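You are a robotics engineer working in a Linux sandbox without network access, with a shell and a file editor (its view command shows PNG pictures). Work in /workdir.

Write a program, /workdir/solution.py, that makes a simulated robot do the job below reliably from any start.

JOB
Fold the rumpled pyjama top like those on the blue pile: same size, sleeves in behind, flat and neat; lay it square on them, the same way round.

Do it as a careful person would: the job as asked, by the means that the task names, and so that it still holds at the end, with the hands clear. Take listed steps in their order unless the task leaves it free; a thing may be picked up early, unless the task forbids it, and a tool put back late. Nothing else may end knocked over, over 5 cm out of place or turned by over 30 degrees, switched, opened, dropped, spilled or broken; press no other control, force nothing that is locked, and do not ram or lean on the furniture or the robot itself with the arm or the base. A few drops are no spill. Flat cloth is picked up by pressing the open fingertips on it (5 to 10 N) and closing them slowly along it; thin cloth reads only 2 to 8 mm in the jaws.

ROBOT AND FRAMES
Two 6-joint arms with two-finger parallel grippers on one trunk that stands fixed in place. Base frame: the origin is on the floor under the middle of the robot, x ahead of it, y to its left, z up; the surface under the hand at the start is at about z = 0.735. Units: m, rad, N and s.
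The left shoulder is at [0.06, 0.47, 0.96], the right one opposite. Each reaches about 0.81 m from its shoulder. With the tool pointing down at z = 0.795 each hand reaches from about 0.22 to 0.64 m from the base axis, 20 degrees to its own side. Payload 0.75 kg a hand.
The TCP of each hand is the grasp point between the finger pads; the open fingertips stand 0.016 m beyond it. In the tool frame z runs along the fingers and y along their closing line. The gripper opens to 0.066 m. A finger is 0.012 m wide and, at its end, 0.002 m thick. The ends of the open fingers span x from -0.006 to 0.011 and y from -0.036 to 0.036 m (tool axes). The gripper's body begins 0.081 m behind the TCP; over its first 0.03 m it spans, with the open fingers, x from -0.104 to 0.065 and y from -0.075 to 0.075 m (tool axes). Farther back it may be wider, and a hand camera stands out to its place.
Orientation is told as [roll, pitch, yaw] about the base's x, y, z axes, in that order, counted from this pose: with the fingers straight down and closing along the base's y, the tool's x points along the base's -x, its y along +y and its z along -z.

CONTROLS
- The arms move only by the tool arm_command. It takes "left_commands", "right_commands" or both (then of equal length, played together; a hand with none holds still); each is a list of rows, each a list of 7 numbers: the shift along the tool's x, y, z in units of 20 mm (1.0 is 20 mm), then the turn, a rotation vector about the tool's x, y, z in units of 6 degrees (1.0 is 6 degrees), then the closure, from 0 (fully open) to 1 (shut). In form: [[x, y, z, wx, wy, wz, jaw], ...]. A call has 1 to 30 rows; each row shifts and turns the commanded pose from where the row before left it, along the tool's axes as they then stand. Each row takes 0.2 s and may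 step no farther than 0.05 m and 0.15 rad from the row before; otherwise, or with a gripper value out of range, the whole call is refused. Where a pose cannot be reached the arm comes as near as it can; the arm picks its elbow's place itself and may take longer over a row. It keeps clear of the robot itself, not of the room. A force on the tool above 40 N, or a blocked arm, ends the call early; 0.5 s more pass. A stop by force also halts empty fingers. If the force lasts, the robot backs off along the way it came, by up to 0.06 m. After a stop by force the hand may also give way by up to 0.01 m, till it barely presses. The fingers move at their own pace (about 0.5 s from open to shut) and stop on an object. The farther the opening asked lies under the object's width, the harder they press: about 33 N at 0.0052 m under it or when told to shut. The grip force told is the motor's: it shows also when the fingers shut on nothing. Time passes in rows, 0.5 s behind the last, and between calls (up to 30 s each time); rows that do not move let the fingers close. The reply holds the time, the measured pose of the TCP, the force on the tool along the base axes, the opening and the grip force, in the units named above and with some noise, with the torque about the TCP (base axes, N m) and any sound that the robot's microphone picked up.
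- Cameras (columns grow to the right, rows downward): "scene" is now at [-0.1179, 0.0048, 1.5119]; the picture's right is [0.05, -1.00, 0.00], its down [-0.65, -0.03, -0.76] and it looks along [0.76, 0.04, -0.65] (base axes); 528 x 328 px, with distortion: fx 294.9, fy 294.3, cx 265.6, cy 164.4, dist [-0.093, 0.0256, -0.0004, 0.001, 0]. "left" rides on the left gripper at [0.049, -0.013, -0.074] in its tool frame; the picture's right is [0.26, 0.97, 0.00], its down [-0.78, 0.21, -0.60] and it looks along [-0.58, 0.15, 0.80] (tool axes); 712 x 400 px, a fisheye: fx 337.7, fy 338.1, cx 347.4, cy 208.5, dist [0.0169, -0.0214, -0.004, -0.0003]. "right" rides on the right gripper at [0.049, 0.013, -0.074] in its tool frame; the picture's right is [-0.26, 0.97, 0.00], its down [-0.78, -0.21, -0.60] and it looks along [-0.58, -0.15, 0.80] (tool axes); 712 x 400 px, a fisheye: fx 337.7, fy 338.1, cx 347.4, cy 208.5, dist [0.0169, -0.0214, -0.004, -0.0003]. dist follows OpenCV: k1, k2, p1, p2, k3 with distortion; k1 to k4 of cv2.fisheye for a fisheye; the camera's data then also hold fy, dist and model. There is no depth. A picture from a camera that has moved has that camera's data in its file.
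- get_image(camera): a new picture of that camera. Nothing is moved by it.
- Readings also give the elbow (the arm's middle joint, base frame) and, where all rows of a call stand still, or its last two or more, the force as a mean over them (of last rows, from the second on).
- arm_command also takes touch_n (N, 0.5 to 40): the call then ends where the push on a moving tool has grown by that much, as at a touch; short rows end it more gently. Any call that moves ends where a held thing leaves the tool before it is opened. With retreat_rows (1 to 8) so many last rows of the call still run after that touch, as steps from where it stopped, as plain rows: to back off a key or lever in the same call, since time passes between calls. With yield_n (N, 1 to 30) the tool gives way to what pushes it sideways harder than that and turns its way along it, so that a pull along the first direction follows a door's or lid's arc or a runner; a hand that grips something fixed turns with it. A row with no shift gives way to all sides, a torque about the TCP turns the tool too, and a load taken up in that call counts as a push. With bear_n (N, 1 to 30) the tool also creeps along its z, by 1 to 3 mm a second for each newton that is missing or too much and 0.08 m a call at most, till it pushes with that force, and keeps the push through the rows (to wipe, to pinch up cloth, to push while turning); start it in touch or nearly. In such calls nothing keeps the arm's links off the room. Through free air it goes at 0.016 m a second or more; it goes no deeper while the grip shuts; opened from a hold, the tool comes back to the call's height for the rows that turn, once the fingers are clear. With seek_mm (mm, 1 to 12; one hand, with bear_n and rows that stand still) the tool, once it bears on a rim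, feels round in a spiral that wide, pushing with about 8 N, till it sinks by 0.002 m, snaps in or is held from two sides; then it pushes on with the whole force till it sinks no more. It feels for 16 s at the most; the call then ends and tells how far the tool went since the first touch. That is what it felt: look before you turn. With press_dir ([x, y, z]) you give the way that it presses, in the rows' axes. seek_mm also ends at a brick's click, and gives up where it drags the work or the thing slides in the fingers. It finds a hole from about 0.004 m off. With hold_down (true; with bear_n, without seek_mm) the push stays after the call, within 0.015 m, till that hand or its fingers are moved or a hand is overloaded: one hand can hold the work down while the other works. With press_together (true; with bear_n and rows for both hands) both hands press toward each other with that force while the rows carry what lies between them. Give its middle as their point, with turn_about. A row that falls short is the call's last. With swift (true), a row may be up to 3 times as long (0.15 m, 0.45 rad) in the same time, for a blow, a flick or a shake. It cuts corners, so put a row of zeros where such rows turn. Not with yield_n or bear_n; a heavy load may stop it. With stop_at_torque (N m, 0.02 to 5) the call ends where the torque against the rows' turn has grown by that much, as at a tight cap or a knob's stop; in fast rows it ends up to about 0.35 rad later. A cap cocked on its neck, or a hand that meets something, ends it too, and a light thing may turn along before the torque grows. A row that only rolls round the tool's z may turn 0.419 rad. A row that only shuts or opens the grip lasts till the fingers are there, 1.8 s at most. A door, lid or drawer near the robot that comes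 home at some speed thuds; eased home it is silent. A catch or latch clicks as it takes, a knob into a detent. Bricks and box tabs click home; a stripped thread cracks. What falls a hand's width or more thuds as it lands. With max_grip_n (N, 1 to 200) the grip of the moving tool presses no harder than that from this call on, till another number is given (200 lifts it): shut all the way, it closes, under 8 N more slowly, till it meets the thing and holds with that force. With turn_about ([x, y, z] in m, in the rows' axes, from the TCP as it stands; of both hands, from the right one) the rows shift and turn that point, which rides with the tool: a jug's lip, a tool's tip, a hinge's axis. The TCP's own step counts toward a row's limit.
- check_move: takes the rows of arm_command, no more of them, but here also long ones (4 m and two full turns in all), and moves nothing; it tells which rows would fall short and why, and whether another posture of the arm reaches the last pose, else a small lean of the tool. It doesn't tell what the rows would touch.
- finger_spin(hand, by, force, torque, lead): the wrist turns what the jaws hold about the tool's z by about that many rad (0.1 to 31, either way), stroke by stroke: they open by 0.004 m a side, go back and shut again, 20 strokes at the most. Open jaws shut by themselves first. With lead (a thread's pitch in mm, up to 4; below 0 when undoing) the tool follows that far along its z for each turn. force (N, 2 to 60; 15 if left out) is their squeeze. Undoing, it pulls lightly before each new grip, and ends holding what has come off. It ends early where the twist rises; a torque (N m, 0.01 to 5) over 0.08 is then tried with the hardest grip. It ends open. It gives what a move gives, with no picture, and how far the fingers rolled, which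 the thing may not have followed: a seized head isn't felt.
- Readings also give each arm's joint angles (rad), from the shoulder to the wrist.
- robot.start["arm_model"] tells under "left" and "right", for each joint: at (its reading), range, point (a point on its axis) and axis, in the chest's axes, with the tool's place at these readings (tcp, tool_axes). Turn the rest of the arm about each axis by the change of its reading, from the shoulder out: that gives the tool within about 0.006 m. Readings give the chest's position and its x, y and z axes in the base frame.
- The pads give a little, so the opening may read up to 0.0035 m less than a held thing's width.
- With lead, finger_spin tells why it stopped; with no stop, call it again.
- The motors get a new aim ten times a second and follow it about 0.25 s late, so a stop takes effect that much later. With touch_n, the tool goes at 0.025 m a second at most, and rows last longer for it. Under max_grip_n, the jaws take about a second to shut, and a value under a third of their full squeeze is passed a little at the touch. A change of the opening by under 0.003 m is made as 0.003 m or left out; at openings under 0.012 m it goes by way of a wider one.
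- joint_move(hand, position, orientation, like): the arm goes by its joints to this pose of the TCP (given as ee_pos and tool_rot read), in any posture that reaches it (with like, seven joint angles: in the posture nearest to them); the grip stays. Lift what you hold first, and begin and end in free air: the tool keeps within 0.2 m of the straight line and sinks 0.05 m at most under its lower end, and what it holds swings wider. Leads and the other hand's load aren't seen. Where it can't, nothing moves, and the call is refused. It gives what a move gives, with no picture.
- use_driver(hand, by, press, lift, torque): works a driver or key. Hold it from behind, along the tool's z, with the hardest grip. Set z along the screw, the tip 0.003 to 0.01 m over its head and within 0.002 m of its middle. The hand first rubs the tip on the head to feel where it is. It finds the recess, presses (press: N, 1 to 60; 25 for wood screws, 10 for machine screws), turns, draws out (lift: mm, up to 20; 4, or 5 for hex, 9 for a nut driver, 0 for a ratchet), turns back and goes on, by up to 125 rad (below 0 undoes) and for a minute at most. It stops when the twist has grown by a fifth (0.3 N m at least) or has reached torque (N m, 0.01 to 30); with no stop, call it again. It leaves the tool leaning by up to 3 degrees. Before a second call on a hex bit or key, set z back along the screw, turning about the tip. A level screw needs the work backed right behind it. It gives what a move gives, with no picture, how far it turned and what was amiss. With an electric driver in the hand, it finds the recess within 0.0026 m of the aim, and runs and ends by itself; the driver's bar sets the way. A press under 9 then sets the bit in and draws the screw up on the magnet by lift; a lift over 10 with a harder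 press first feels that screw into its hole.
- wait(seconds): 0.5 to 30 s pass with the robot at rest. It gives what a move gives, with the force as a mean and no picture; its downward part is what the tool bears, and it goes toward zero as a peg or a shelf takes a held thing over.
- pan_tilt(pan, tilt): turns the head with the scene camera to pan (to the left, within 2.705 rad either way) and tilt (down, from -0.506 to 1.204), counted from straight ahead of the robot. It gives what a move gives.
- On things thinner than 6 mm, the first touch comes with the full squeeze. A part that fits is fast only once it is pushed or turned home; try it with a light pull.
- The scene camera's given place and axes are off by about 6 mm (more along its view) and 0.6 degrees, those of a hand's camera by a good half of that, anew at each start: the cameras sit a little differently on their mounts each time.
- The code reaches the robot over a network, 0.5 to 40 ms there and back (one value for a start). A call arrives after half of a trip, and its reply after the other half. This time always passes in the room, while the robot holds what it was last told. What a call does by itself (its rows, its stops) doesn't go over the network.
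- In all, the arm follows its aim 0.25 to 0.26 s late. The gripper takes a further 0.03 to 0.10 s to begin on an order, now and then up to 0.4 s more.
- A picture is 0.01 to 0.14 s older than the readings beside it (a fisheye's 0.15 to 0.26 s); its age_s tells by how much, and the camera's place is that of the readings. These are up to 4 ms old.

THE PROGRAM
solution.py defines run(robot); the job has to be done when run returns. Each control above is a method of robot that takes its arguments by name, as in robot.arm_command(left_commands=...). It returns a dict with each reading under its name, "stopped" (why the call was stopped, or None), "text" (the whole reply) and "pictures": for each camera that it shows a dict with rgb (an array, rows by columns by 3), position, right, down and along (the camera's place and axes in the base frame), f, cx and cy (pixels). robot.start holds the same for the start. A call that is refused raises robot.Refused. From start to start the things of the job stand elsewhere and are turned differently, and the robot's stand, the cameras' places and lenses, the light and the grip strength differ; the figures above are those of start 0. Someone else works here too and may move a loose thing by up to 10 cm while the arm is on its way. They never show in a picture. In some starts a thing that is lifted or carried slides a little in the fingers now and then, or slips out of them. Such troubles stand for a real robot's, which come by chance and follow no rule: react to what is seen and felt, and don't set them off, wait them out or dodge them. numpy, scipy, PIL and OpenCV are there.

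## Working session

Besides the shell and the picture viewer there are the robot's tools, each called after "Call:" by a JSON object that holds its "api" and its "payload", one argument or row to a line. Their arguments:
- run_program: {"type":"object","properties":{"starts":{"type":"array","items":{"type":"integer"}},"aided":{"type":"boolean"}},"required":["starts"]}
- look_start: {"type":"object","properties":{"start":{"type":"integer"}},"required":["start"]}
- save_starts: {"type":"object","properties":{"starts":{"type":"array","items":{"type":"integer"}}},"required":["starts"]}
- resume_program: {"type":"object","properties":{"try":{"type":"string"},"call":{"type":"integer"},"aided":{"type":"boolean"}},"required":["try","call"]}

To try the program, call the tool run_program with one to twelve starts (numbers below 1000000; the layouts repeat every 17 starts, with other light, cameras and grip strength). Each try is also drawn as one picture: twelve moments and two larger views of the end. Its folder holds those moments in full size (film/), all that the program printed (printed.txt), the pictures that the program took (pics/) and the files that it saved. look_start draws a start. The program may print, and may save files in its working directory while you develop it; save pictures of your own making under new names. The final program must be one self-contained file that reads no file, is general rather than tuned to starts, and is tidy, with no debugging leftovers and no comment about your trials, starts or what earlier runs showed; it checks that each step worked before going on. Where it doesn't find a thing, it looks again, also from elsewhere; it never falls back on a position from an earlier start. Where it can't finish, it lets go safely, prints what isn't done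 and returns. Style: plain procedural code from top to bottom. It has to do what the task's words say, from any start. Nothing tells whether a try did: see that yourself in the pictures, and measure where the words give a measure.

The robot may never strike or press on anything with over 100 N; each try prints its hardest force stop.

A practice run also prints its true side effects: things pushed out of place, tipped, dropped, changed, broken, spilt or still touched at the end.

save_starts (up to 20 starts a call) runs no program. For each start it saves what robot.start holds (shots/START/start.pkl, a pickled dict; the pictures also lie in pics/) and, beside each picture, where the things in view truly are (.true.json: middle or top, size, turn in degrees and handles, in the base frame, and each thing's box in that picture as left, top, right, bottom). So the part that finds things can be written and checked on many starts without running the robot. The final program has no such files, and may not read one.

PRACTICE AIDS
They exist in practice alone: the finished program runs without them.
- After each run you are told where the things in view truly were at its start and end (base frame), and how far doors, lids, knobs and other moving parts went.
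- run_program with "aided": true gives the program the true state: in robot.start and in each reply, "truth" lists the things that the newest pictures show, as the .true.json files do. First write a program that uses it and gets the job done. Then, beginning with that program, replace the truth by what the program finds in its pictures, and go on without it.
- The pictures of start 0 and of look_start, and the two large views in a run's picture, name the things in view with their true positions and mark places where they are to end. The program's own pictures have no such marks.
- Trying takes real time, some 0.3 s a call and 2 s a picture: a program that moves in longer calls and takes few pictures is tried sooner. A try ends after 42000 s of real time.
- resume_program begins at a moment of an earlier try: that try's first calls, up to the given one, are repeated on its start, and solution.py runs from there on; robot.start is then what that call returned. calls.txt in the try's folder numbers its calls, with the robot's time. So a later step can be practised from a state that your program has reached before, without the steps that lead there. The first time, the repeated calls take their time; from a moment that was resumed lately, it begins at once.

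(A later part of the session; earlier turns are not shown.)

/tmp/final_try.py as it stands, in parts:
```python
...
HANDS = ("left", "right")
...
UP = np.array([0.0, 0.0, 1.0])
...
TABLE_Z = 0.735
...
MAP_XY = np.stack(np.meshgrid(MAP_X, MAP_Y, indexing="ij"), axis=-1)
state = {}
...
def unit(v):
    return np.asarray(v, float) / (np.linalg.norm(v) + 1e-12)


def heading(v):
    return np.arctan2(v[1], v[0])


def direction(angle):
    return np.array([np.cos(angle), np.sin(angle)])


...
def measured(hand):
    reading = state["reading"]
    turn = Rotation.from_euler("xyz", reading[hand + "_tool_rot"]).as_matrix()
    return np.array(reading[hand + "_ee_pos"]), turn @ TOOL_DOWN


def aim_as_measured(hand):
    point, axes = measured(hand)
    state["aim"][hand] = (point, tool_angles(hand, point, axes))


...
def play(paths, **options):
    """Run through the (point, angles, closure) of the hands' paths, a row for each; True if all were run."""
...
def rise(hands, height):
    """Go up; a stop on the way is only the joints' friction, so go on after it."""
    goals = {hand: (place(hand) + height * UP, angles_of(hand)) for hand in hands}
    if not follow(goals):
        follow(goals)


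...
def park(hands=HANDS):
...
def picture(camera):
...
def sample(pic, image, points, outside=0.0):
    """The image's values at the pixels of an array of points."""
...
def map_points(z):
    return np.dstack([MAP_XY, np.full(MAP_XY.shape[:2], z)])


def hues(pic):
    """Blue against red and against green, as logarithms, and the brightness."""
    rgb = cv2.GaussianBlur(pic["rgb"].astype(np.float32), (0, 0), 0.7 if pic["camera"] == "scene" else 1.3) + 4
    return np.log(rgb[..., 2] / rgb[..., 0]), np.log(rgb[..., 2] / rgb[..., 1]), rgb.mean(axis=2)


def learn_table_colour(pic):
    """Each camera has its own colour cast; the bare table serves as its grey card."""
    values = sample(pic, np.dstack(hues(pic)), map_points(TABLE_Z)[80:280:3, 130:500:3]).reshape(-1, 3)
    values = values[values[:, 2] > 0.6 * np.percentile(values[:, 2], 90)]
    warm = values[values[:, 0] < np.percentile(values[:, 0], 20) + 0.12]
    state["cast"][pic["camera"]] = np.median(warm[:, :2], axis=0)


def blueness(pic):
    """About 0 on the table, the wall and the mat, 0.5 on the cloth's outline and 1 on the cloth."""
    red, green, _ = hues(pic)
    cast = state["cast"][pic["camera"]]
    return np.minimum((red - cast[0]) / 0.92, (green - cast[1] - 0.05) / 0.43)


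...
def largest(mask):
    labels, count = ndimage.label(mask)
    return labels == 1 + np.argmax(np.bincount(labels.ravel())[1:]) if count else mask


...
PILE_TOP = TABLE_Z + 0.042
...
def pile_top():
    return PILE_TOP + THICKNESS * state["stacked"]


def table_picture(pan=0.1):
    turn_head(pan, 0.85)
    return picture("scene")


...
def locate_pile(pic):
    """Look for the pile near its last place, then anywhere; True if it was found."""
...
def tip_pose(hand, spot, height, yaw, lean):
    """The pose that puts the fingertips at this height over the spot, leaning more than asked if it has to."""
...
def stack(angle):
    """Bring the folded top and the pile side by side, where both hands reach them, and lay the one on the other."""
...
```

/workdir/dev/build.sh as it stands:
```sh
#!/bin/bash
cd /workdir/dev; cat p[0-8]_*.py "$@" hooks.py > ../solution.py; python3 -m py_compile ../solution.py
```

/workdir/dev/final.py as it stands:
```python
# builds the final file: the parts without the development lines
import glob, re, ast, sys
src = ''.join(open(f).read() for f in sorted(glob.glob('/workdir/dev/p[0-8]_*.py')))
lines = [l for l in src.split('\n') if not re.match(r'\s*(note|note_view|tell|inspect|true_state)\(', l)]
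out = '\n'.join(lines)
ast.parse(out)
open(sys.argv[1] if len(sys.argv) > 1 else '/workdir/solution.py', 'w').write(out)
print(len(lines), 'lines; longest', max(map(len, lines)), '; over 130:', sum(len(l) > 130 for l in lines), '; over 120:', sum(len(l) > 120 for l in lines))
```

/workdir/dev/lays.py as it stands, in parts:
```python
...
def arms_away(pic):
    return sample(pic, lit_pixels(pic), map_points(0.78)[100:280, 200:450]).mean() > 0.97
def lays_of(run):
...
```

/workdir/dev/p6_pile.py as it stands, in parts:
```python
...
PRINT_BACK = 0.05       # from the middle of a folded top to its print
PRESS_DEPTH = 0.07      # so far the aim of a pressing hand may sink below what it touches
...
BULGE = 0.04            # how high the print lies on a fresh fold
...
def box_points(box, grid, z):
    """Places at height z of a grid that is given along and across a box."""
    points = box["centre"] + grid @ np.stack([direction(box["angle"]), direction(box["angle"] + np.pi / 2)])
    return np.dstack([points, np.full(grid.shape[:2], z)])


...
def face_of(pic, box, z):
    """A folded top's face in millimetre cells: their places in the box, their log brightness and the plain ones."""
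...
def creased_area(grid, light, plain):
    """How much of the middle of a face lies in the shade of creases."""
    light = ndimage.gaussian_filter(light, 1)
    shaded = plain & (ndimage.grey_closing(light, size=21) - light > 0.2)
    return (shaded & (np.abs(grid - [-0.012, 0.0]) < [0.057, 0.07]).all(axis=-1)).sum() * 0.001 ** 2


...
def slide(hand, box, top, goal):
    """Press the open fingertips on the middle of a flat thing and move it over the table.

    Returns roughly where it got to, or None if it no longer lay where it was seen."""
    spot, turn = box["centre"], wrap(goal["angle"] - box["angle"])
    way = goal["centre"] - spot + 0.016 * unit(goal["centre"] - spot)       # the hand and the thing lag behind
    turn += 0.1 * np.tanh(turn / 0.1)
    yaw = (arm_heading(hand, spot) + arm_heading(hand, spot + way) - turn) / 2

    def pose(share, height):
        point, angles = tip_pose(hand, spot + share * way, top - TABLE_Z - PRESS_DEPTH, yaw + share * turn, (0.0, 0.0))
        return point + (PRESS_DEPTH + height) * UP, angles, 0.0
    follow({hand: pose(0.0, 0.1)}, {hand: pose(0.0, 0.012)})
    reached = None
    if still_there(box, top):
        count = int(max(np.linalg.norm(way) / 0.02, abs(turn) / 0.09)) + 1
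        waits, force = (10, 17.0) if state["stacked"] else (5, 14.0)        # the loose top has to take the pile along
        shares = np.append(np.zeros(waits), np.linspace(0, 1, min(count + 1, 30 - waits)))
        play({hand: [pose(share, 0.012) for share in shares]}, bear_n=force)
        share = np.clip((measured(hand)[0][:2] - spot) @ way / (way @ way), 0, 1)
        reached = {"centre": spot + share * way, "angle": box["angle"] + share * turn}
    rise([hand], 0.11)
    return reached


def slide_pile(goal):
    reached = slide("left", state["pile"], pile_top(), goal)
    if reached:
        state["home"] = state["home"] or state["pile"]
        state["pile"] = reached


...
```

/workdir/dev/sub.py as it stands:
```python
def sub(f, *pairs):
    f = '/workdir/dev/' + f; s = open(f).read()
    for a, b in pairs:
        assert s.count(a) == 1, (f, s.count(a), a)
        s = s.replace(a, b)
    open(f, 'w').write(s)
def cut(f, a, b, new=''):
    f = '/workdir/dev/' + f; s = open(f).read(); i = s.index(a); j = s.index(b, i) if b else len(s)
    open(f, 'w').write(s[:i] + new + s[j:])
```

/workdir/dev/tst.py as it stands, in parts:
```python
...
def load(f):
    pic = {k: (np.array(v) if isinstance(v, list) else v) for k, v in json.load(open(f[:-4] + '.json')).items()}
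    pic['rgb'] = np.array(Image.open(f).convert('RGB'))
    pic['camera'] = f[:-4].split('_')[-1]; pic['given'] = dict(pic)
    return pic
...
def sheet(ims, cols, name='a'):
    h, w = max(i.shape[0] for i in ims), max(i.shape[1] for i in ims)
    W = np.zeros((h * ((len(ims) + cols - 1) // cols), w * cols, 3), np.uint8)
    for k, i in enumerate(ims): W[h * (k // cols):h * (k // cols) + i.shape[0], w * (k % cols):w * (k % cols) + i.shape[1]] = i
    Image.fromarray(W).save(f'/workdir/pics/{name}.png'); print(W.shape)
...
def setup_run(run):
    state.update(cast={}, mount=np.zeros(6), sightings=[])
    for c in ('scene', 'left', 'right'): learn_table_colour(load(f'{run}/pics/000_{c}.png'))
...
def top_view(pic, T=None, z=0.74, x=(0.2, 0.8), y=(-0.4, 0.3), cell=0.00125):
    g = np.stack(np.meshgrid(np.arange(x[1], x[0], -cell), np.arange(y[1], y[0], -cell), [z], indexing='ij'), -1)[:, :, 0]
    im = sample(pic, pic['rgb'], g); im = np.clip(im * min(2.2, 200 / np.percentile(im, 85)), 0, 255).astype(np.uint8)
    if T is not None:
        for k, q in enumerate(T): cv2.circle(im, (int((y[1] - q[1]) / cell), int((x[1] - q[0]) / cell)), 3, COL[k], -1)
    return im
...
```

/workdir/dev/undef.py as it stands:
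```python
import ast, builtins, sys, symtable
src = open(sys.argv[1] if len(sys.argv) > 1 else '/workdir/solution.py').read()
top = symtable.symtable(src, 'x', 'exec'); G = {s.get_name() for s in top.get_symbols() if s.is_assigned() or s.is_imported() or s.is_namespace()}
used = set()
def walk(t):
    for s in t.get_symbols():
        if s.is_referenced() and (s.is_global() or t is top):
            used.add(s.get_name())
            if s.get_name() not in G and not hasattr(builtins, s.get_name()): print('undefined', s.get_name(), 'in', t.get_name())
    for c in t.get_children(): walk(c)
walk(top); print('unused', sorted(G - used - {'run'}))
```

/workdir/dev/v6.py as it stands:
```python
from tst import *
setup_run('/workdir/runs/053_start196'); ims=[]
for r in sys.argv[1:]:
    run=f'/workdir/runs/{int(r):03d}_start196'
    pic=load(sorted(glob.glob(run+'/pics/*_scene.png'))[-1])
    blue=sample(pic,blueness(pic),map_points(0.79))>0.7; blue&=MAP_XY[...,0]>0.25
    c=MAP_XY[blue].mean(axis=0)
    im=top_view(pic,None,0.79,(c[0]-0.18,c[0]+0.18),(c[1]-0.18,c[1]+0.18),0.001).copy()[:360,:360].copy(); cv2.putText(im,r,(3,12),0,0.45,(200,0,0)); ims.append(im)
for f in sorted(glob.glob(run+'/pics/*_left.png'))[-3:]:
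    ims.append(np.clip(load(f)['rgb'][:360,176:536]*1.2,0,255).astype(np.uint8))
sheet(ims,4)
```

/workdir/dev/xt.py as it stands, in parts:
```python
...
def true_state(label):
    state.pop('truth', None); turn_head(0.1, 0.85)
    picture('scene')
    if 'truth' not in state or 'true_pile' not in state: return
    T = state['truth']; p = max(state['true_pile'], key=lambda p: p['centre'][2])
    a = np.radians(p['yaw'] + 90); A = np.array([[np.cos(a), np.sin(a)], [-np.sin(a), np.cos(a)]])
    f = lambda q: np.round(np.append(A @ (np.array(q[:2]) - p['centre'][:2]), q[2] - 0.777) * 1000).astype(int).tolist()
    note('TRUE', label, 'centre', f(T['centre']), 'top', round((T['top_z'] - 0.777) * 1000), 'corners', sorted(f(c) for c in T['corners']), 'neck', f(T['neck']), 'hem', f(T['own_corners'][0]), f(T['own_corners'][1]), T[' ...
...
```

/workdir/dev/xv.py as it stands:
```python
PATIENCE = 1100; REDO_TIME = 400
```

View /workdir/pics/a.png

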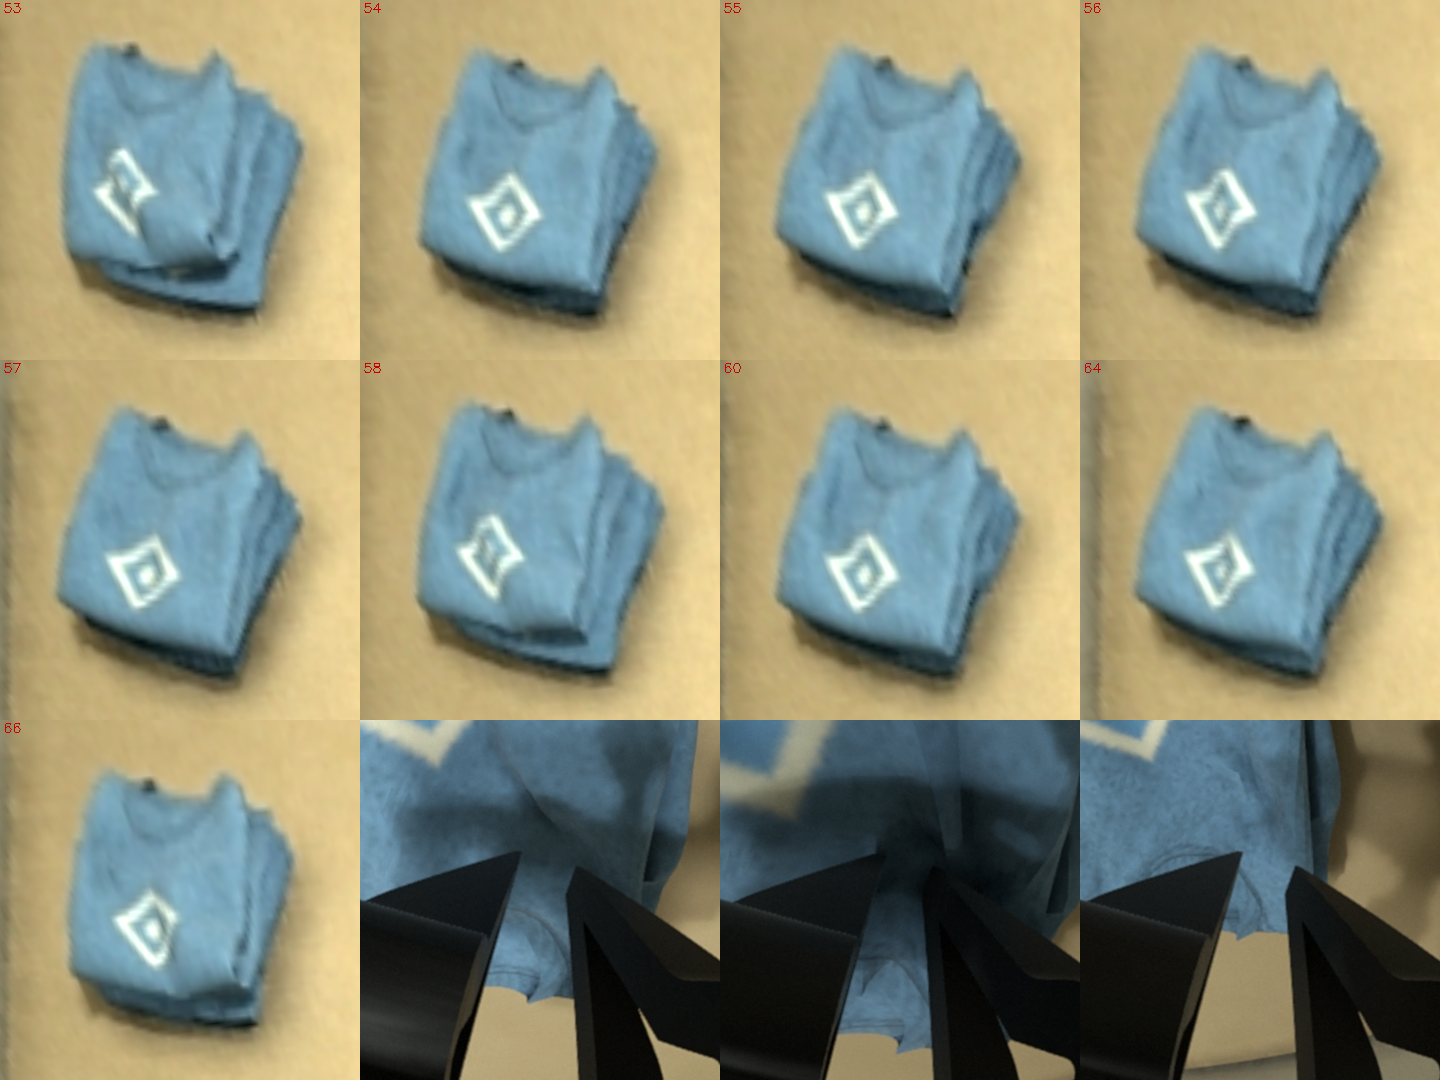

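```bash
cd /workdir/dev; for r in 054 055 056 057 058 059 060 064; do echo "== $r"; ls ../runs/${r}_start196 | tr '\n' ' '; grep -h "^WAITS" ../runs/${r}_start196/*.py 2>/dev/null; grep -E "#[0-9]+ [0-9]+ |TRUE end" ../runs/${r}_start196/log.txt | cut -c1-150; done
```

```text
== 054
calls.txt film film.png log.txt pics printed.txt solution.py state.pkl WAITS, FORCE, PACE = 5, 14.0, 0.02
 240.7  1545   #4 24  l[0.532 0.416 0.8  ] e[  3. -16. -18.] F[-14.  -6.  17.] w66.0 q4=0.0
 242.1  1563   #6 4  l[0.533 0.428 0.901] e[ 4. -4. -9.] F[ 0. -0. -6.] w65.7 q4=0.0
 244.5  1566   #8 9  l[0.245 0.495 1.02 ] e[  5.  -5. -10.] F[ 9. -1.  3.] w65.7 q4=-0.0 r[ 0.238 -0.5    1.035] e[-2. -0.  5.] F[ 6. -1.  0.] w64.6 q
 244.5  1566 TRUE end centre [-11, 0, 12] top 37 corners [[-103, -94, 11], [-100, 93, 5], [88, -85, 12], [90, 85, 4]] neck [98, -5, 7] hem [62, 42, 5]
== 055
calls.txt film film.png log.txt pics printed.txt solution.py state.pkl WAITS, FORCE, PACE = 5, 14.0, 0.02
 240.7   102   #4 24  l[0.531 0.414 0.8  ] e[  2. -18. -18.] F[-14.  -6.  17.] w66.0 q4=0.0
 242.0   120   #5 4  l[0.532 0.428 0.901] e[ 3. -4. -9.] F[ 2. -1. -7.] w65.7 q4=0.0
 244.4   122   #6 9  l[0.245 0.496 1.02 ] e[  5.  -4. -10.] F[9. 0. 4.] w65.7 q4=-0.0 r[ 0.238 -0.5    1.034] e[-2. -0.  4.] F[ 5.  0. -2.] w64.6 q4=0
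 244.4   122 TRUE end centre [-11, 1, 12] top 37 corners [[-104, -92, 13], [-98, 95, 5], [87, -86, 12], [91, 85, 4]] neck [98, -5, 6] hem [64, 42, 5] 
== 056
calls.txt film film.png log.txt pics printed.txt solution.py state.pkl WAITS, FORCE, PACE = 2, 14.0, 0.02
 240.3    72   #4 21  l[0.531 0.414 0.8  ] e[  2. -18. -18.] F[-14.  -6.  17.] w66.0 q4=0.0
 241.7    89   #5 4  l[0.532 0.428 0.901] e[ 3. -4. -9.] F[ 1. -1. -7.] w65.7 q4=0.0
 244.0    91   #6 9  l[0.245 0.495 1.02 ] e[  5.  -5. -10.] F[9. 2. 4.] w65.7 q4=-0.0 r[ 0.238 -0.5    1.034] e[-2. -0.  4.] F[ 5. -0. -2.] w64.6 q4=0
 244.0    92 TRUE end centre [-10, 2, 12] top 38 corners [[-102, -91, 15], [-98, 94, 4], [88, -85, 12], [91, 86, 4]] neck [99, -4, 5] hem [64, 42, 5] 
== 057
calls.txt film film.png log.txt pics printed.txt solution.py state.pkl  236.6    12   #2 4  l[0.398 0.101 0.931] e[ 1. -3.  3.] F[ 1.  0. -7.] w65.7 q4=0.0
 239.4    14   #3 11  l[0.242 0.497 1.027] e[ 2. -3. -3.] F[9. 0. 4.] w65.7 q4=0.0 r[ 0.238 -0.5    1.033] e[-2. -0.  3.] F[6. 1. 0.] w64.6 q4=-0.0
 242.6    17   #4 13  l[0.395 0.104 0.818] e[-1.  5.  0.] F[ 1. -1.  4.] w65.7 q4=0.0
 243.3    25   #6 1  l[0.395 0.104 0.812] e[-1.  5. -6.] F[ 1. -1.  5.] w65.7 q4=0.0
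 244.7    36   #7 4  l[0.398 0.102 0.923] e[2. 2. 1.] F[ 1. -0. -7.] w65.7 q4=0.0
 247.4    37   #8 11  l[0.239 0.502 1.031] e[-1.  2.  1.] F[9. 0. 4.] w65.7 q4=0.0 r[ 0.242 -0.499  1.033] e[2. 1. 3.] F[-7.  3. -7.] w64.6 q4=-0.0
 250.6    41   #9 13  l[0.397 0.102 0.817] e[ 1.  3. -1.] F[ 2. -1.  3.] w65.7 q4=0.0
 251.7    56   #11 3  l[0.398 0.101 0.803] e[  2.   1. -15.] F[ 2. -0.  9.] w65.5 q4=0.0
 253.1    72   #12 4  l[0.402 0.096 0.911] e[ 6. -3. -2.] F[ 0. -0. -7.] w65.7 q4=0.0
 255.8    74   #13 11  l[0.239 0.495 1.028] e[-1. -5. -2.] F[8. 1. 1.] w65.7 q4=-0.0 r[ 0.239 -0.5    1.027] e[-1. -0. -3.] F[6. 1. 4.] w64.6 q4=0.0
 259.0    78   #14 13  l[0.396 0.107 0.815] e[-1.  7. -3.] F[ 1. -1.  4.] w65.7 q4=0.0
 260.8   112   #16 6  l[0.398 0.104 0.8  ] e[  2.   5. -18.] F[-1.  3. 18.] w64.9 q4=0.0
 262.1   130   #17 4  l[0.399 0.102 0.901] e[ 2.  3. -9.] F[-0. -0. -6.] w65.7 q4=0.0
 264.9   132   #18 11  l[0.242 0.504 1.021] e[ 2.  4. -9.] F[ 8. -0. -0.] w65.7 q4=0.0 r[ 0.239 -0.501  1.033] e[-1. -1.  3.] F[ 2. -2. -5.] w64.6 q4=
 268.0   136   #19 13  l[0.394 0.103 0.815] e[-2.  4. -3.] F[ 2. -2.  4.] w65.7 q4=0.0
 269.8   162   #21 6  l[0.395 0.101 0.8  ] e[ -1.   2. -18.] F[-0.  2. 20.] w65.1 q4=0.0
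 271.1   175   #22 4  l[0.396 0.1   0.9  ] e[ -0.   1. -10.] F[ 0.  1. -7.] w65.7 q4=0.0
 273.9   176   #23 11  l[0.24 0.5  1.02] e[  0.  -0. -10.] F[ 7.  0. -1.] w65.7 q4=-0.0 r[ 0.242 -0.499  1.029] e[ 2.  1. -1.] F[-2.  2.  4.] w64.6 q4
 277.9   180   #26 14  l[0.403 0.09  0.819] e[-4.  2.  1.] F[ 2. -2.  5.] w65.7 q4=0.0
 283.6   246   #28 25  l[0.519 0.42  0.801] e[ -3. -12. -17.] F[-14.  -7.  18.] w66.0 q4=0.0
 284.9   261   #29 4  l[0.522 0.432 0.902] e[ 0. -0. -8.] F[ 1. -1. -6.] w65.7 q4=0.0
 287.2   262   #30 9  l[0.236 0.5   1.021] e[-4.  0. -9.] F[10.  0.  3.] w65.7 q4=0.0 r[ 0.239 -0.5    1.029] e[-1.  0. -1.] F[8. 2. 5.] w64.6 q4=-0.0
 287.2   264 TRUE end centre [-10, 0, 12] top 36 corners [[-104, -93, 10], [-99, 94, 5], [86, -87, 11], [92, 87, 4]] neck [98, -7, 6] hem [64, 43, 5] 
== 058
calls.txt film film.png log.txt pics printed.txt solution.py state.pkl WAITS, FORCE, PACE = 5, 14.0, 0.02
 240.8    96   #1 25  l[0.519 0.427 0.8  ] e[  1. -13. -18.] F[-12.  -6.  17.] w66.0 q4=0.0
 242.1   114   #2 4  l[0.52  0.44  0.903] e[ 2.  0. -7.] F[ 0. -0. -7.] w65.7 q4=0.0
 244.5   116   #3 9  l[0.244 0.5   1.021] e[ 4.  0. -9.] F[ 9. -0.  3.] w65.7 q4=0.0 r[ 0.238 -0.5    1.034] e[-2.  0.  4.] F[ 6. -3.  1.] w64.6 q4=-0
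== 059
calls.txt film film.png log.txt pics printed.txt solution.py state.pkl WAITS, FORCE, PACE = 5, 14.0, 0.02
 237.0    25   #1 6  l[0.398 0.101 0.801] e[  1.   2. -17.] F[-2.  5. 18.] w65.0 q4=0.0
== 060
calls.txt film film.png log.txt pics printed.txt solution.py state.pkl WAITS, FORCE, PACE = 10, 14.0, 0.02
 241.8   109   #1 30  l[0.519 0.427 0.8  ] e[  1. -12. -18.] F[-12.  -6.  18.] w66.0 q4=0.0
 243.1   134   #2 4  l[0.52  0.44  0.902] e[ 2.  0. -8.] F[ 0. -0. -7.] w65.7 q4=0.0
 245.5   136   #3 9  l[0.243 0.5   1.021] e[ 3.  0. -9.] F[ 9. -0.  3.] w65.7 q4=0.0 r[ 0.239 -0.5    1.034] e[-1.  0.  4.] F[ 6.  2. -1.] w64.6 q4=-0
== 064
calls.txt film film.png log.txt pics printed.txt solution.py state.pkl  236.6    10   #1 4  l[0.398 0.101 0.92 ] e[ 2. -3.  2.] F[ 2.  0. -7.] w65.7 q4=0.0
 239.4    12   #2 11  l[0.242 0.497 1.027] e[ 2. -3. -3.] F[8. 0. 3.] w65.7 q4=0.0 r[ 0.238 -0.5    1.034] e[-2.  0.  4.] F[ 5. -3.  2.] w64.6 q4=-0.0
 243.8    18   #7 13  l[0.406 0.093 0.818] e[-2.  4.  0.] F[ 1. -1.  4.] w65.7 q4=0.0
 250.4   111   #9 30  l[0.519 0.427 0.801] e[  1. -12. -17.] F[-14.  -8.  21.] w66.0 q4=0.0
 251.7   124   #10 4  l[0.518 0.442 0.897] e[  1.   2. -14.] F[-0. -1. -7.] w65.7 q4=0.0
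 254.1   126   #11 9  l[0.24  0.503 1.017] e[ -0.   3. -13.] F[9. 0. 4.] w65.7 q4=0.0 r[ 0.243 -0.5    1.032] e[3. 0. 2.] F[-7.  2. -7.] w64.6 q4=-0.0
 254.1   131 TRUE end centre [-10, 1, 12] top 38 corners [[-100, -94, 12], [-100, 93, 5], [88, -85, 12], [90, 87, 4]] neck [98, -3, 5] hem [65, 44, 5]
```

```bash
cd /workdir/dev; cat > x22.py <<'EOF'


def run(robot):
    state.update(mount=np.zeros(6))
    state.update(robot=robot, reading=robot.start, aim={}, ways={h: np.full(2, -1.0) for h in HANDS}, jaw={h: 0.0 for h in HANDS},
                 cast={}, edge=0.25, sightings=[], stacked=True, pile=None, head=(0.1, 0.85))
    for h in HANDS: aim_as_measured(h)
    hand, top = 'left', pile_top()
    p, axes = measured(hand)
    spot = np.array([0.395, 0.1]); yaw = heading(-axes[:, 0])
    goal = np.array([0.511, 0.426]); turn = -0.36
    way = goal - spot + 0.016 * unit(goal - spot); turn += 0.1 * np.tanh(turn / 0.1)
    def pose(share, height):
        point, angles = tip_pose(hand, spot + share * way, top - TABLE_Z - PRESS_DEPTH, yaw + share * turn, (0.0, 0.0))
        return point + (PRESS_DEPTH + height) * UP, angles, 0.0
    state['aim'][hand] = pose(0.0, 0.012)[:2]
    count = int(max(np.linalg.norm(way) / PACE, abs(turn) / 0.09)) + 1
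    shares = np.append(np.zeros(WAITS), np.linspace(0, 1, min(count + 1, 30 - WAITS)))
    play({hand: [pose(share, 0.012) for share in shares]}, bear_n=FORCE)
    true_state('pressed')
    rise([hand], 0.11)
    park()
    true_state('end')
EOF
echo "WAITS, FORCE, PACE = 5, 14.0, 0.045" > xw.py; ./build.sh xt.py xv.py xw.py x22.py
```

```text
(no output)
```

Call:
{"api": "resume_program", "payload": {
  "try": "053_start196",
  "call": 140,
  "aided": true
}}

```text
start 196: the program ran to its end; ended at 243 s after 5 calls; force stops 0; side effects: none; picture: runs/067_start196/film.png
truly, at the start (base frame, m): rumpled pyjama top middle [0.492, -0.029, 0.757], its own corners (two of the hem, then the upper outer ends) [[0.437, -0.039, 0.738], [0.498, -0.025, 0.737], [0.509, -0.098, 0.736], [0.478, 0.093, 0.737]], the middle of its top edge [0.545, -0.007, 0.737], 22% lying open; slatted drainer middle [0.32, -0.355, 0.744], turned 0.0 degrees; folded pyjama top middle [0.516, 0.431, 0.766], turned -103.0 degrees
truly, at the end (base frame, m): rumpled pyjama top middle [0.5, 0.428, 0.789], its own corners (two of the hem, then the upper outer ends) [[0.583, 0.446, 0.782], [0.587, 0.382, 0.787], [0.532, 0.473, 0.781], [0.5, 0.367, 0.791]], the middle of its top edge [0.602, 0.391, 0.784], 27% lying open; pink soap middle [0.32, -0.47, 0.747], turned 0.0 degrees; soap dish middle [0.32, -0.595, 0.75], turned 0.0 degrees; slatted drainer middle [0.32, -0.355, 0.744], turned 0.0 degrees; soap lid middle [0.32, -0.72, 0.759], turned 0.0 degrees; folded pyjama top middle [0.51, 0.424, 0.766], turned -107.0 degrees; folded pyjama top middle [0.52, 0.426, 0.745], turned -109.0 degrees
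```

```bash
cd /workdir/dev; echo "WAITS, FORCE, PACE = 7, 7.0, 0.02" > xw.py; ./build.sh xt.py xv.py xw.py x22.py
```

```text
(no output)
```

Call:
{"api": "resume_program", "payload": {
  "try": "053_start196",
  "call": 140,
  "aided": true
}}

```text
start 196: the program ran to its end; ended at 245 s after 5 calls; force stops 0; side effects: none; picture: runs/068_start196/film.png
truly, at the start (base frame, m): rumpled pyjama top middle [0.492, -0.029, 0.757], its own corners (two of the hem, then the upper outer ends) [[0.437, -0.039, 0.738], [0.498, -0.025, 0.737], [0.509, -0.098, 0.736], [0.478, 0.093, 0.737]], the middle of its top edge [0.545, -0.007, 0.737], 22% lying open; slatted drainer middle [0.32, -0.355, 0.744], turned 0.0 degrees; folded pyjama top middle [0.516, 0.431, 0.766], turned -103.0 degrees
truly, at the end (base frame, m): rumpled pyjama top middle [0.498, 0.426, 0.789], its own corners (two of the hem, then the upper outer ends) [[0.582, 0.443, 0.782], [0.585, 0.379, 0.787], [0.531, 0.471, 0.781], [0.498, 0.365, 0.791]], the middle of its top edge [0.601, 0.388, 0.783], 26% lying open; pink soap middle [0.32, -0.47, 0.747], turned 0.0 degrees; soap dish middle [0.32, -0.595, 0.75], turned 0.0 degrees; slatted drainer middle [0.32, -0.355, 0.744], turned 0.0 degrees; soap lid middle [0.32, -0.72, 0.759], turned 0.0 degrees; folded pyjama top middle [0.509, 0.422, 0.766], turned -107.0 degrees; folded pyjama top middle [0.518, 0.424, 0.745], turned -110.0 degrees
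```

```bash
cd /workdir/dev; echo "WAITS, FORCE, PACE = 7, 7.0, 0.045" > xw.py; ./build.sh xt.py xv.py xw.py x22.py
```

```text
(no output)
```

Call:
{"api": "resume_program", "payload": {
  "try": "053_start196",
  "call": 140,
  "aided": true
}}

```text
start 196: the program ran to its end; ended at 243 s after 5 calls; force stops 0; side effects: none; picture: runs/069_start196/film.png
truly, at the start (base frame, m): rumpled pyjama top middle [0.492, -0.029, 0.757], its own corners (two of the hem, then the upper outer ends) [[0.437, -0.039, 0.738], [0.498, -0.025, 0.737], [0.509, -0.098, 0.736], [0.478, 0.093, 0.737]], the middle of its top edge [0.545, -0.007, 0.737], 22% lying open; slatted drainer middle [0.32, -0.355, 0.744], turned 0.0 degrees; folded pyjama top middle [0.516, 0.431, 0.766], turned -103.0 degrees
truly, at the end (base frame, m): rumpled pyjama top middle [0.499, 0.427, 0.789], its own corners (two of the hem, then the upper outer ends) [[0.582, 0.444, 0.782], [0.587, 0.38, 0.787], [0.532, 0.473, 0.781], [0.499, 0.367, 0.791]], the middle of its top edge [0.602, 0.389, 0.784], 27% lying open; pink soap middle [0.32, -0.47, 0.747], turned 0.0 degrees; soap dish middle [0.32, -0.595, 0.75], turned 0.0 degrees; slatted drainer middle [0.32, -0.355, 0.744], turned 0.0 degrees; soap lid middle [0.32, -0.72, 0.759], turned 0.0 degrees; folded pyjama top middle [0.51, 0.424, 0.766], turned -107.0 degrees; folded pyjama top middle [0.52, 0.426, 0.745], turned -110.0 degrees
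```

```bash
cd /workdir/dev; for r in 067 068 069; do grep -E "#1 |TRUE" ../runs/${r}_start196/log.txt | cut -c1-170; done; sed -i '/_left.png/,+1d' v6.py; python3 v6.py 58 67 68 69
```

```text
 238.8    67   #1 15  l[0.519 0.427 0.8  ] e[  1. -12. -18.] F[-11.  -4.  16.] w66.0 q4=0.0
 238.8    68 TRUE pressed centre [-10, 0, 11] top 36 corners [[-102, -92, 20], [-98, 92, 6], [86, -87, 12], [90, 84, 5]] neck [98, -6, 7] hem [63, 40, 4] [86, -19, 10] 0.
 242.7    90 TRUE end centre [-11, 1, 12] top 37 corners [[-103, -93, 11], [-100, 93, 5], [88, -85, 12], [90, 86, 5]] neck [98, -5, 7] hem [63, 42, 5] [86, -18, 10] 0.27
 241.2    89   #1 27  l[0.516 0.432 0.801] e[ -2.  -8. -17.] F[-12.  -3.  11.] w66.0 q4=0.0
 241.2    89 TRUE pressed centre [-11, 1, 11] top 37 corners [[-101, -90, 20], [-98, 94, 5], [87, -86, 12], [90, 85, 5]] neck [98, -6, 6] hem [64, 40, 4] [85, -19, 10] 0.
 244.9   105 TRUE end centre [-12, 1, 12] top 38 corners [[-104, -93, 12], [-99, 94, 4], [87, -86, 12], [90, 85, 4]] neck [98, -6, 6] hem [64, 41, 5] [85, -19, 10] 0.26
 239.2    51   #1 17  l[0.516 0.432 0.801] e[ -2.  -8. -17.] F[-11.  -1.  10.] w66.0 q4=0.0
 239.2    52 TRUE pressed centre [-10, 0, 11] top 36 corners [[-102, -92, 18], [-99, 93, 6], [87, -85, 12], [90, 84, 5]] neck [98, -7, 8] hem [63, 40, 4] [86, -19, 10] 0.
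 242.9    68 TRUE end centre [-11, 0, 12] top 38 corners [[-104, -94, 11], [-99, 93, 5], [87, -86, 12], [90, 84, 4]] neck [98, -7, 7] hem [63, 40, 5] [86, -20, 10] 0.27
(360, 1440, 3)
```

View /workdir/pics/a.png

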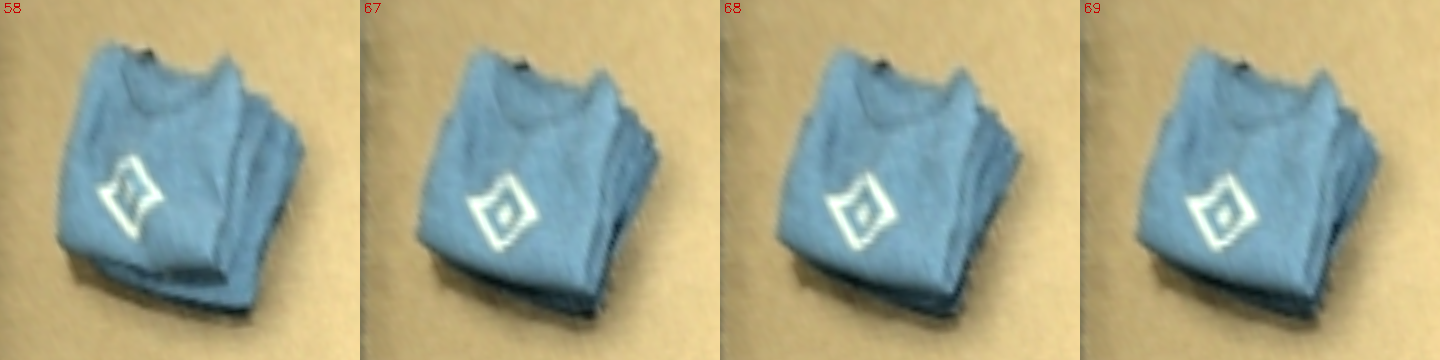

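```bash
cd /workdir/dev; python3 - <<'EOF'
from sub import *
sub('p6_pile.py', ('''        count = int(max(np.linalg.norm(way) / 0.02, abs(turn) / 0.09)) + 1
        waits, force = (10, 17.0) if state["stacked"] else (5, 14.0)        # the loose top has to take the pile along
''','''        waits, force, pace = (7, 9.0, 0.042) if state["stacked"] else (5, 14.0, 0.02)       # a fresh fold dents easily
        count = int(max(np.linalg.norm(way) / pace, abs(turn) / 0.09)) + 1
'''))
EOF
cat > x23.py <<'EOF'


def run(robot):
    state.update(mount=np.zeros(6))
    state.update(robot=robot, reading=robot.start, aim={}, ways={h: np.full(2, -1.0) for h in HANDS}, jaw={h: 0.0 for h in HANDS},
                 cast={}, edge=0.25, sightings=[], stacked=True, head=(0.1, 0.85), lane=(-0.3, 0.015),
                 pile={'centre': np.array([0.395, 0.1]), 'angle': 0.05}, home=None)
    for h in HANDS: aim_as_measured(h)
    rise(['left'], 0.1); park()
    learn_table_colour(picture('scene'))
    for k, goal in enumerate([(.45, .435, -.52), (.4, .11, 0), (.511, .426, -.3), (.4, .11, 0), (.583, .31, .55), (.4, .11, 0), (.456, .41, 0), (.4, .11, 0), (.57, .4, -.3)]):
        locate_pile(table_picture())
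        slide_pile({'centre': np.array(goal[:2]), 'angle': goal[2]})
        park()
        state.pop('true_pile', None)
        true_state(str(goal))
EOF
./build.sh xt.py xv.py x23.py
cat > v7.py <<'EOF'
from lays import *
def shape(pic,box,z):
    near = box["centre"] - PRINT_BACK * direction(box["angle"])
    grid = np.stack(np.meshgrid(*[np.arange(-100, 101) * 0.001] * 2, indexing="ij"), axis=-1)
    points = box_points(dict(box,centre=near),grid,z)
    blue, light = sample(pic, blueness(pic), points), sample(pic, hues(pic)[2], points)
    pale = (blue < 0.6) & (light > 1.15 * np.median(light[blue > 0.7]))
    labels, _ = ndimage.label(pale)
    pale &= ~np.isin(labels, np.hstack([labels[0], labels[-1], labels[:, 0], labels[:, -1]]))
    if pale.sum()<300: return (0,0,0)
    P=np.argwhere(largest(ndimage.binary_closing(pale, iterations=4)))
    return int(cv2.contourArea(cv2.convexHull(P.astype(np.float32)))), int(np.ptp(P[:,0])), int(np.ptp(P[:,1]))
def meas(pic,near):
    state.update(pile=near,stacked=True); ok=locate_pile(pic); pile=state['pile']
    return (*shape(pic,pile,PILE_TOP+0.03), round(creased_area(*face_of(pic,pile,PILE_TOP+BULGE/2))*1e6))
runs=sorted(glob.glob('/workdir/runs/049_start*')+glob.glob('/workdir/runs/05[0-3]_start*')+glob.glob('/workdir/runs/065_start*'))[::-1]
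for run in runs:
    ls=lays_of(run)
    if not ls: continue
    setup_run(run); state.update(stacked=False,pile=None)
    locate_pile(load(sorted(glob.glob(run+'/pics/*_scene.png'))[1])); home=state['pile']
    a=meas(load(ls[-1]['check']),{'centre':np.array([0.4,0.1]),'angle':0.05})
    b=meas(load(sorted(glob.glob(run+'/pics/*_scene.png'))[-1]),home)
    print(run[14:],'L',int(run[-3:])%17,len(ls),a,b,round(b[0]/max(a[0],1),2),flush=True)
EOF
(python3 v7.py > /tmp/v7.txt 2>&1 &)
```

```text
(no output)
```

Call:
{"api": "resume_program", "payload": {
  "try": "053_start196",
  "call": 140,
  "aided": true
}}

```text
start 196: the program ran to its end; ended at 342 s after 66 calls; force stops 0; side effects: pj pile was pushed out of place; picture: runs/070_start196/film.png
truly, at the start (base frame, m): rumpled pyjama top middle [0.492, -0.029, 0.757], its own corners (two of the hem, then the upper outer ends) [[0.437, -0.039, 0.738], [0.498, -0.025, 0.737], [0.509, -0.098, 0.736], [0.478, 0.093, 0.737]], the middle of its top edge [0.545, -0.007, 0.737], 22% lying open; slatted drainer middle [0.32, -0.355, 0.744], turned 0.0 degrees; folded pyjama top middle [0.516, 0.431, 0.766], turned -103.0 degrees
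truly, at the end (base frame, m): rumpled pyjama top middle [0.555, 0.412, 0.789], its own corners (two of the hem, then the upper outer ends) [[0.642, 0.428, 0.782], [0.641, 0.364, 0.787], [0.589, 0.455, 0.781], [0.556, 0.354, 0.79]], the middle of its top edge [0.657, 0.372, 0.782], 27% lying open; pink soap middle [0.32, -0.47, 0.747], turned 0.0 degrees; soap dish middle [0.32, -0.595, 0.75], turned 0.0 degrees; slatted drainer middle [0.32, -0.355, 0.744], turned 0.0 degrees; soap lid middle [0.32, -0.72, 0.759], turned 0.0 degrees; folded pyjama top middle [0.565, 0.406, 0.766], turned -108.0 degrees; folded pyjama top middle [0.574, 0.409, 0.745], turned -111.0 degrees
```

```bash
cd /workdir/dev; grep -E "TRUE|!!" ../runs/070_start196/log.txt | cut -c1-170; grep -E "fine" ../runs/070_start196/log.txt | cut -c50-140; cat /tmp/v7.txt; cat > v8.py <<'EOF'
from lays import *
run='/workdir/runs/070_start196'; setup_run('/workdir/runs/053_start196'); ims=[]; last=None
for f in sorted(glob.glob(run+'/pics/*_scene.png')):
    if int(f[-13:-10])<170: continue
    pic=load(f)
    if not arms_away(pic): continue
    blue=sample(pic,blueness(pic),map_points(0.79))>0.7; blue&=MAP_XY[...,0]>0.25
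    c=MAP_XY[blue].mean(axis=0)
    if last is not None and np.linalg.norm(c-last)<0.03: continue
    last=c
    im=top_view(pic,None,0.79,(c[0]-0.17,c[0]+0.17),(c[1]-0.17,c[1]+0.17),0.0012).copy()[:283,:283].copy(); cv2.putText(im,f[-13:-10],(3,12),0,0.45,(200,0,0)); ims.append(im)
sheet(ims,5)
EOF
python3 v8.py
```

```text
 250.6    71 TRUE (0.45, 0.435, -0.52) centre [-12, 0, 12] top 37 corners [[-103, -96, 9], [-101, 91, 5], [88, -86, 12], [89, 85, 5]] neck [97, -6, 8] hem [63, 41, 5] [86
 273.2   196 TRUE (0.511, 0.426, -0.3) centre [-11, 1, 12] top 37 corners [[-101, -95, 9], [-100, 91, 5], [88, -85, 12], [90, 86, 5]] neck [98, -5, 7] hem [64, 42, 5] [87
 319.2   468 TRUE (0.456, 0.41, 0) centre [-11, 2, 12] top 37 corners [[-102, -92, 11], [-100, 95, 5], [88, -86, 11], [91, 87, 3]] neck [97, -4, 6] hem [66, 44, 5] [85, -
 341.7   610 TRUE (0.57, 0.4, -0.3) centre [-11, 3, 12] top 37 corners [[-101, -93, 11], [-100, 95, 4], [88, -86, 11], [90, 87, 3]] neck [98, -4, 5] hem [66, 45, 5] [85, 
, 'centre': array([0.404, 0.089]), 'angle': np.float64(0.10981392861941792), 'size': array(
, 'centre': array([0.462, 0.438]), 'angle': np.float64(-0.6158680997625691), 'size': array(
, 'centre': array([0.4  , 0.094]), 'angle': np.float64(0.12384568469116329), 'size': array(
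, 'centre': array([0.514, 0.43 ]), 'angle': np.float64(-0.4154146947969007), 'size': array(
, 'centre': array([0.394, 0.1  ]), 'angle': np.float64(0.15435129896700933), 'size': array(
, 'centre': array([0.584, 0.298]), 'angle': np.float64(0.6510415985613773), 'size': array([
, 'centre': array([0.415, 0.106]), 'angle': np.float64(-0.10107936182845534), 'size': array
, 'centre': array([0.459, 0.403]), 'angle': np.float64(0.023460644508489992), 'size': array
'centre': array([0.403, 0.103]), 'angle': np.float64(0.030182719305617133), 'size': array([
065_start219 L 15 2 (2969, 68, 72, 0) (2619, 68, 63, 0) 0.88
065_start218 L 14 1 (2646, 62, 70, 0) (2697, 64, 68, 0) 1.02
065_start217 L 13 1 (3404, 79, 71, 0) (3226, 74, 69, 0) 0.95
065_start216 L 12 1 (2950, 66, 74, 0) (2657, 61, 71, 0) 0.9
065_start215 L 11 1 (3206, 70, 77, 0) (3267, 64, 84, 0) 1.02
065_start214 L 10 1 (3414, 75, 73, 0) (2963, 69, 67, 0) 0.87
065_start213 L 9 1 (3162, 70, 72, 0) (3125, 69, 66, 0) 0.99
065_start212 L 8 1 (3104, 76, 67, 0) (3084, 74, 67, 0) 0.99
065_start210 L 6 2 (3061, 68, 75, 0) (3287, 78, 71, 0) 1.07
065_start209 L 5 1 (2978, 65, 76, 0) (2708, 66, 67, 0) 0.91
065_start207 L 3 2 (3304, 78, 69, 0) (2750, 70, 63, 0) 0.83
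065_start206 L 2 1 (3161, 74, 69, 0) (3092, 64, 67, 0) 0.98
053_start211 L 7 1 (2970, 67, 73, 0) (3012, 69, 72, 0) 1.01
053_start208 L 4 1 (3288, 78, 70, 0) (2702, 69, 63, 0) 0.82
053_start205 L 1 1 (3311, 75, 72, 0) (3814, 73, 85, 0) 1.15
053_start204 L 0 1 (3165, 72, 73, 0) (3177, 79, 68, 0) 1.0
053_start203 L 16 1 (2974, 70, 71, 0) (2734, 69, 64, 0) 0.92
053_start202 L 15 1 (2891, 65, 71, 0) (3037, 65, 77, 0) 1.05
053_start201 L 14 1 (3161, 72, 72, 0) (3262, 77, 68, 0) 1.03
053_start200 L 13 1 (3559, 74, 77, 0) (2990, 74, 64, 0) 0.84
053_start199 L 12 2 (3294, 77, 70, 0) (2958, 72, 67, 0) 0.9
053_start198 L 11 1 (3121, 69, 73, 0) (2847, 58, 73, 0) 0.91
053_start197 L 10 1 (3415, 74, 79, 0) (2913, 69, 71, 0) 0.85
053_start196 L 9 1 (2761, 65, 67, 0) (706, 33, 49, 39) 0.26
052_start195 L 8 1 (3266, 73, 74, 0) (3116, 70, 73, 0) 0.95
052_start194 L 7 2 (2447, 59, 66, 164) (2417, 62, 63, 0) 0.99
052_start193 L 6 2 (3426, 80, 73, 0) (2786, 70, 59, 0) 0.81
052_start192 L 5 1 (2948, 64, 72, 0) (2888, 74, 63, 0) 0.98
052_start191 L 4 1 (3621, 82, 72, 0) (3104, 73, 68, 0) 0.86
052_start190 L 3 1 (3141, 72, 71, 0) (3296, 73, 74, 0) 1.05
052_start189 L 2 1 (2964, 68, 71, 0) (3311, 70, 74, 0) 1.12
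052_start188 L 1 1 (3263, 71, 75, 0) (3307, 69, 75, 0) 1.01
052_start187 L 0 1 (3179, 67, 78, 0) (3261, 67, 80, 0) 1.03
052_start186 L 16 1 (2844, 68, 69, 0) (2898, 70, 68, 0) 1.02
052_start185 L 15 2 (2949, 66, 72, 0) (2608, 64, 61, 0) 0.88
052_start184 L 14 1 (3023, 65, 76, 0) (2835, 64, 75, 0) 0.94
051_start183 L 13 1 (3083, 73, 71, 0) (2893, 74, 63, 0) 0.94
051_start182 L 12 1 (3035, 71, 71, 0) (2785, 66, 66, 0) 0.92
051_start181 L 11 1 (3596, 78, 76, 0) (3568, 72, 75, 0) 0.99
051_start180 L 10 1 (3454, 80, 72, 0) (3282, 80, 69, 0) 0.95
051_start179 L 9 2 (3071, 69, 73, 0) (3205, 60, 80, 100) 1.04
051_start178 L 8 1 (2893, 67, 71, 0) (2571, 66, 64, 0) 0.89
051_start177 L 7 1 (3183, 68, 75, 0) (3215, 64, 76, 0) 1.01
051_start176 L 6 1 (2784, 64, 71, 0) (2343, 62, 59, 0) 0.84
051_start175 L 5 1 (3215, 72, 75, 0) (3133, 76, 67, 0) 0.97
051_start174 L 4 1 (3010, 69, 71, 0) (3388, 71, 80, 0) 1.13
051_start173 L 3 1 (3347, 72, 77, 0) (3025, 62, 74, 0) 0.9
051_start172 L 2 1 (2921, 63, 75, 0) (3702, 69, 84, 0) 1.27
050_start168 L 15 1 (3545, 79, 75, 0) (3250, 71, 75, 0) 0.92
050_start164 L 11 1 (3316, 78, 71, 0) (1839, 52, 55, 0) 0.55
050_start162 L 9 1 (2826, 64, 70, 0) (2850, 68, 67, 0) 1.01
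050_start159 L 6 1 (3084, 76, 67, 0) (2980, 79, 61, 0) 0.97
050_start155 L 2 1 (3068, 70, 75, 0) (3626, 73, 84, 0) 1.18
049_start152 L 16 1 (3497, 83, 70, 0) (3046, 80, 60, 0) 0.87
049_start150 L 14 1 (2973, 66, 74, 0) (2784, 61, 73, 0) 0.94
049_start149 L 13 1 (3444, 77, 76, 0) (2841, 74, 65, 0) 0.82
049_start148 L 12 1 (2759, 65, 72, 520) (3252, 71, 72, 0) 1.18
049_start146 L 10 1 (3218, 68, 77, 0) (3021, 70, 72, 0) 0.94
049_start144 L 8 1 (3440, 77, 73, 0) (3076, 67, 64, 0) 0.89
049_start143 L 7 1 (3342, 72, 75, 0) (3311, 66, 75, 0) 0.99
049_start141 L 5 1 (3011, 69, 70, 0) (2952, 75, 64, 0) 0.98
049_start140 L 4 2 (3322, 71, 74, 0) (3467, 71, 75, 0) 1.04
049_start139 L 3 1 (3107, 76, 68, 137) (3089, 77, 68, 0) 0.99
049_start137 L 1 1 (3244, 69, 75, 0) (3647, 72, 82, 0) 1.12
049_start136 L 0 1 (3223, 71, 74, 0) (3242, 71, 76, 0) 1.01
(566, 1415, 3)
```

View /workdir/pics/a.png

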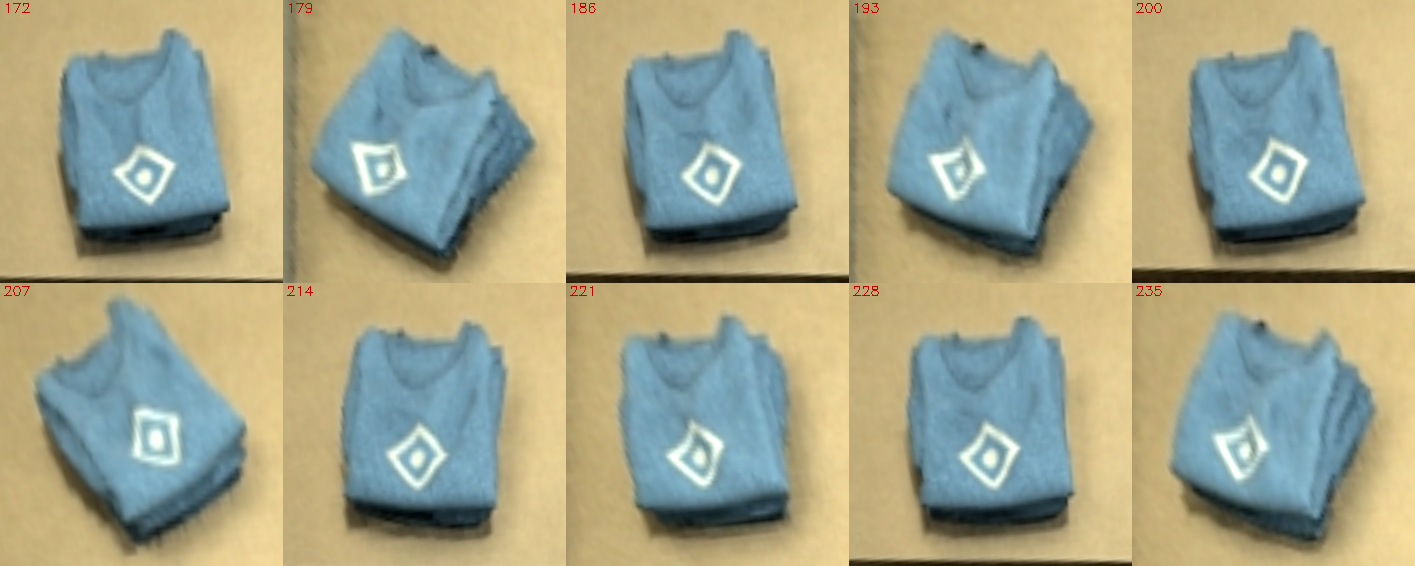

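```bash
cd /workdir/dev; python3 final.py; python3 undef.py; mkdir -p old/v24; cp p[0-8]_*.py old/v24/; cp ../solution.py old/v24/final.py.txt; diff old/v23/final.py.txt ../solution.py
```

```text
1637 lines; longest 120 ; over 130: 0 ; over 120: 0
unused []
1343,1344c1343,1344
<         count = int(max(np.linalg.norm(way) / 0.02, abs(turn) / 0.09)) + 1
<         waits, force = (10, 17.0) if state["stacked"] else (5, 14.0)        # the loose top has to take the pile along
---
>         waits, force, pace = (7, 9.0, 0.042) if state["stacked"] else (5, 14.0, 0.02)       # a fresh fold dents easily
>         count = int(max(np.linalg.norm(way) / pace, abs(turn) / 0.09)) + 1
```

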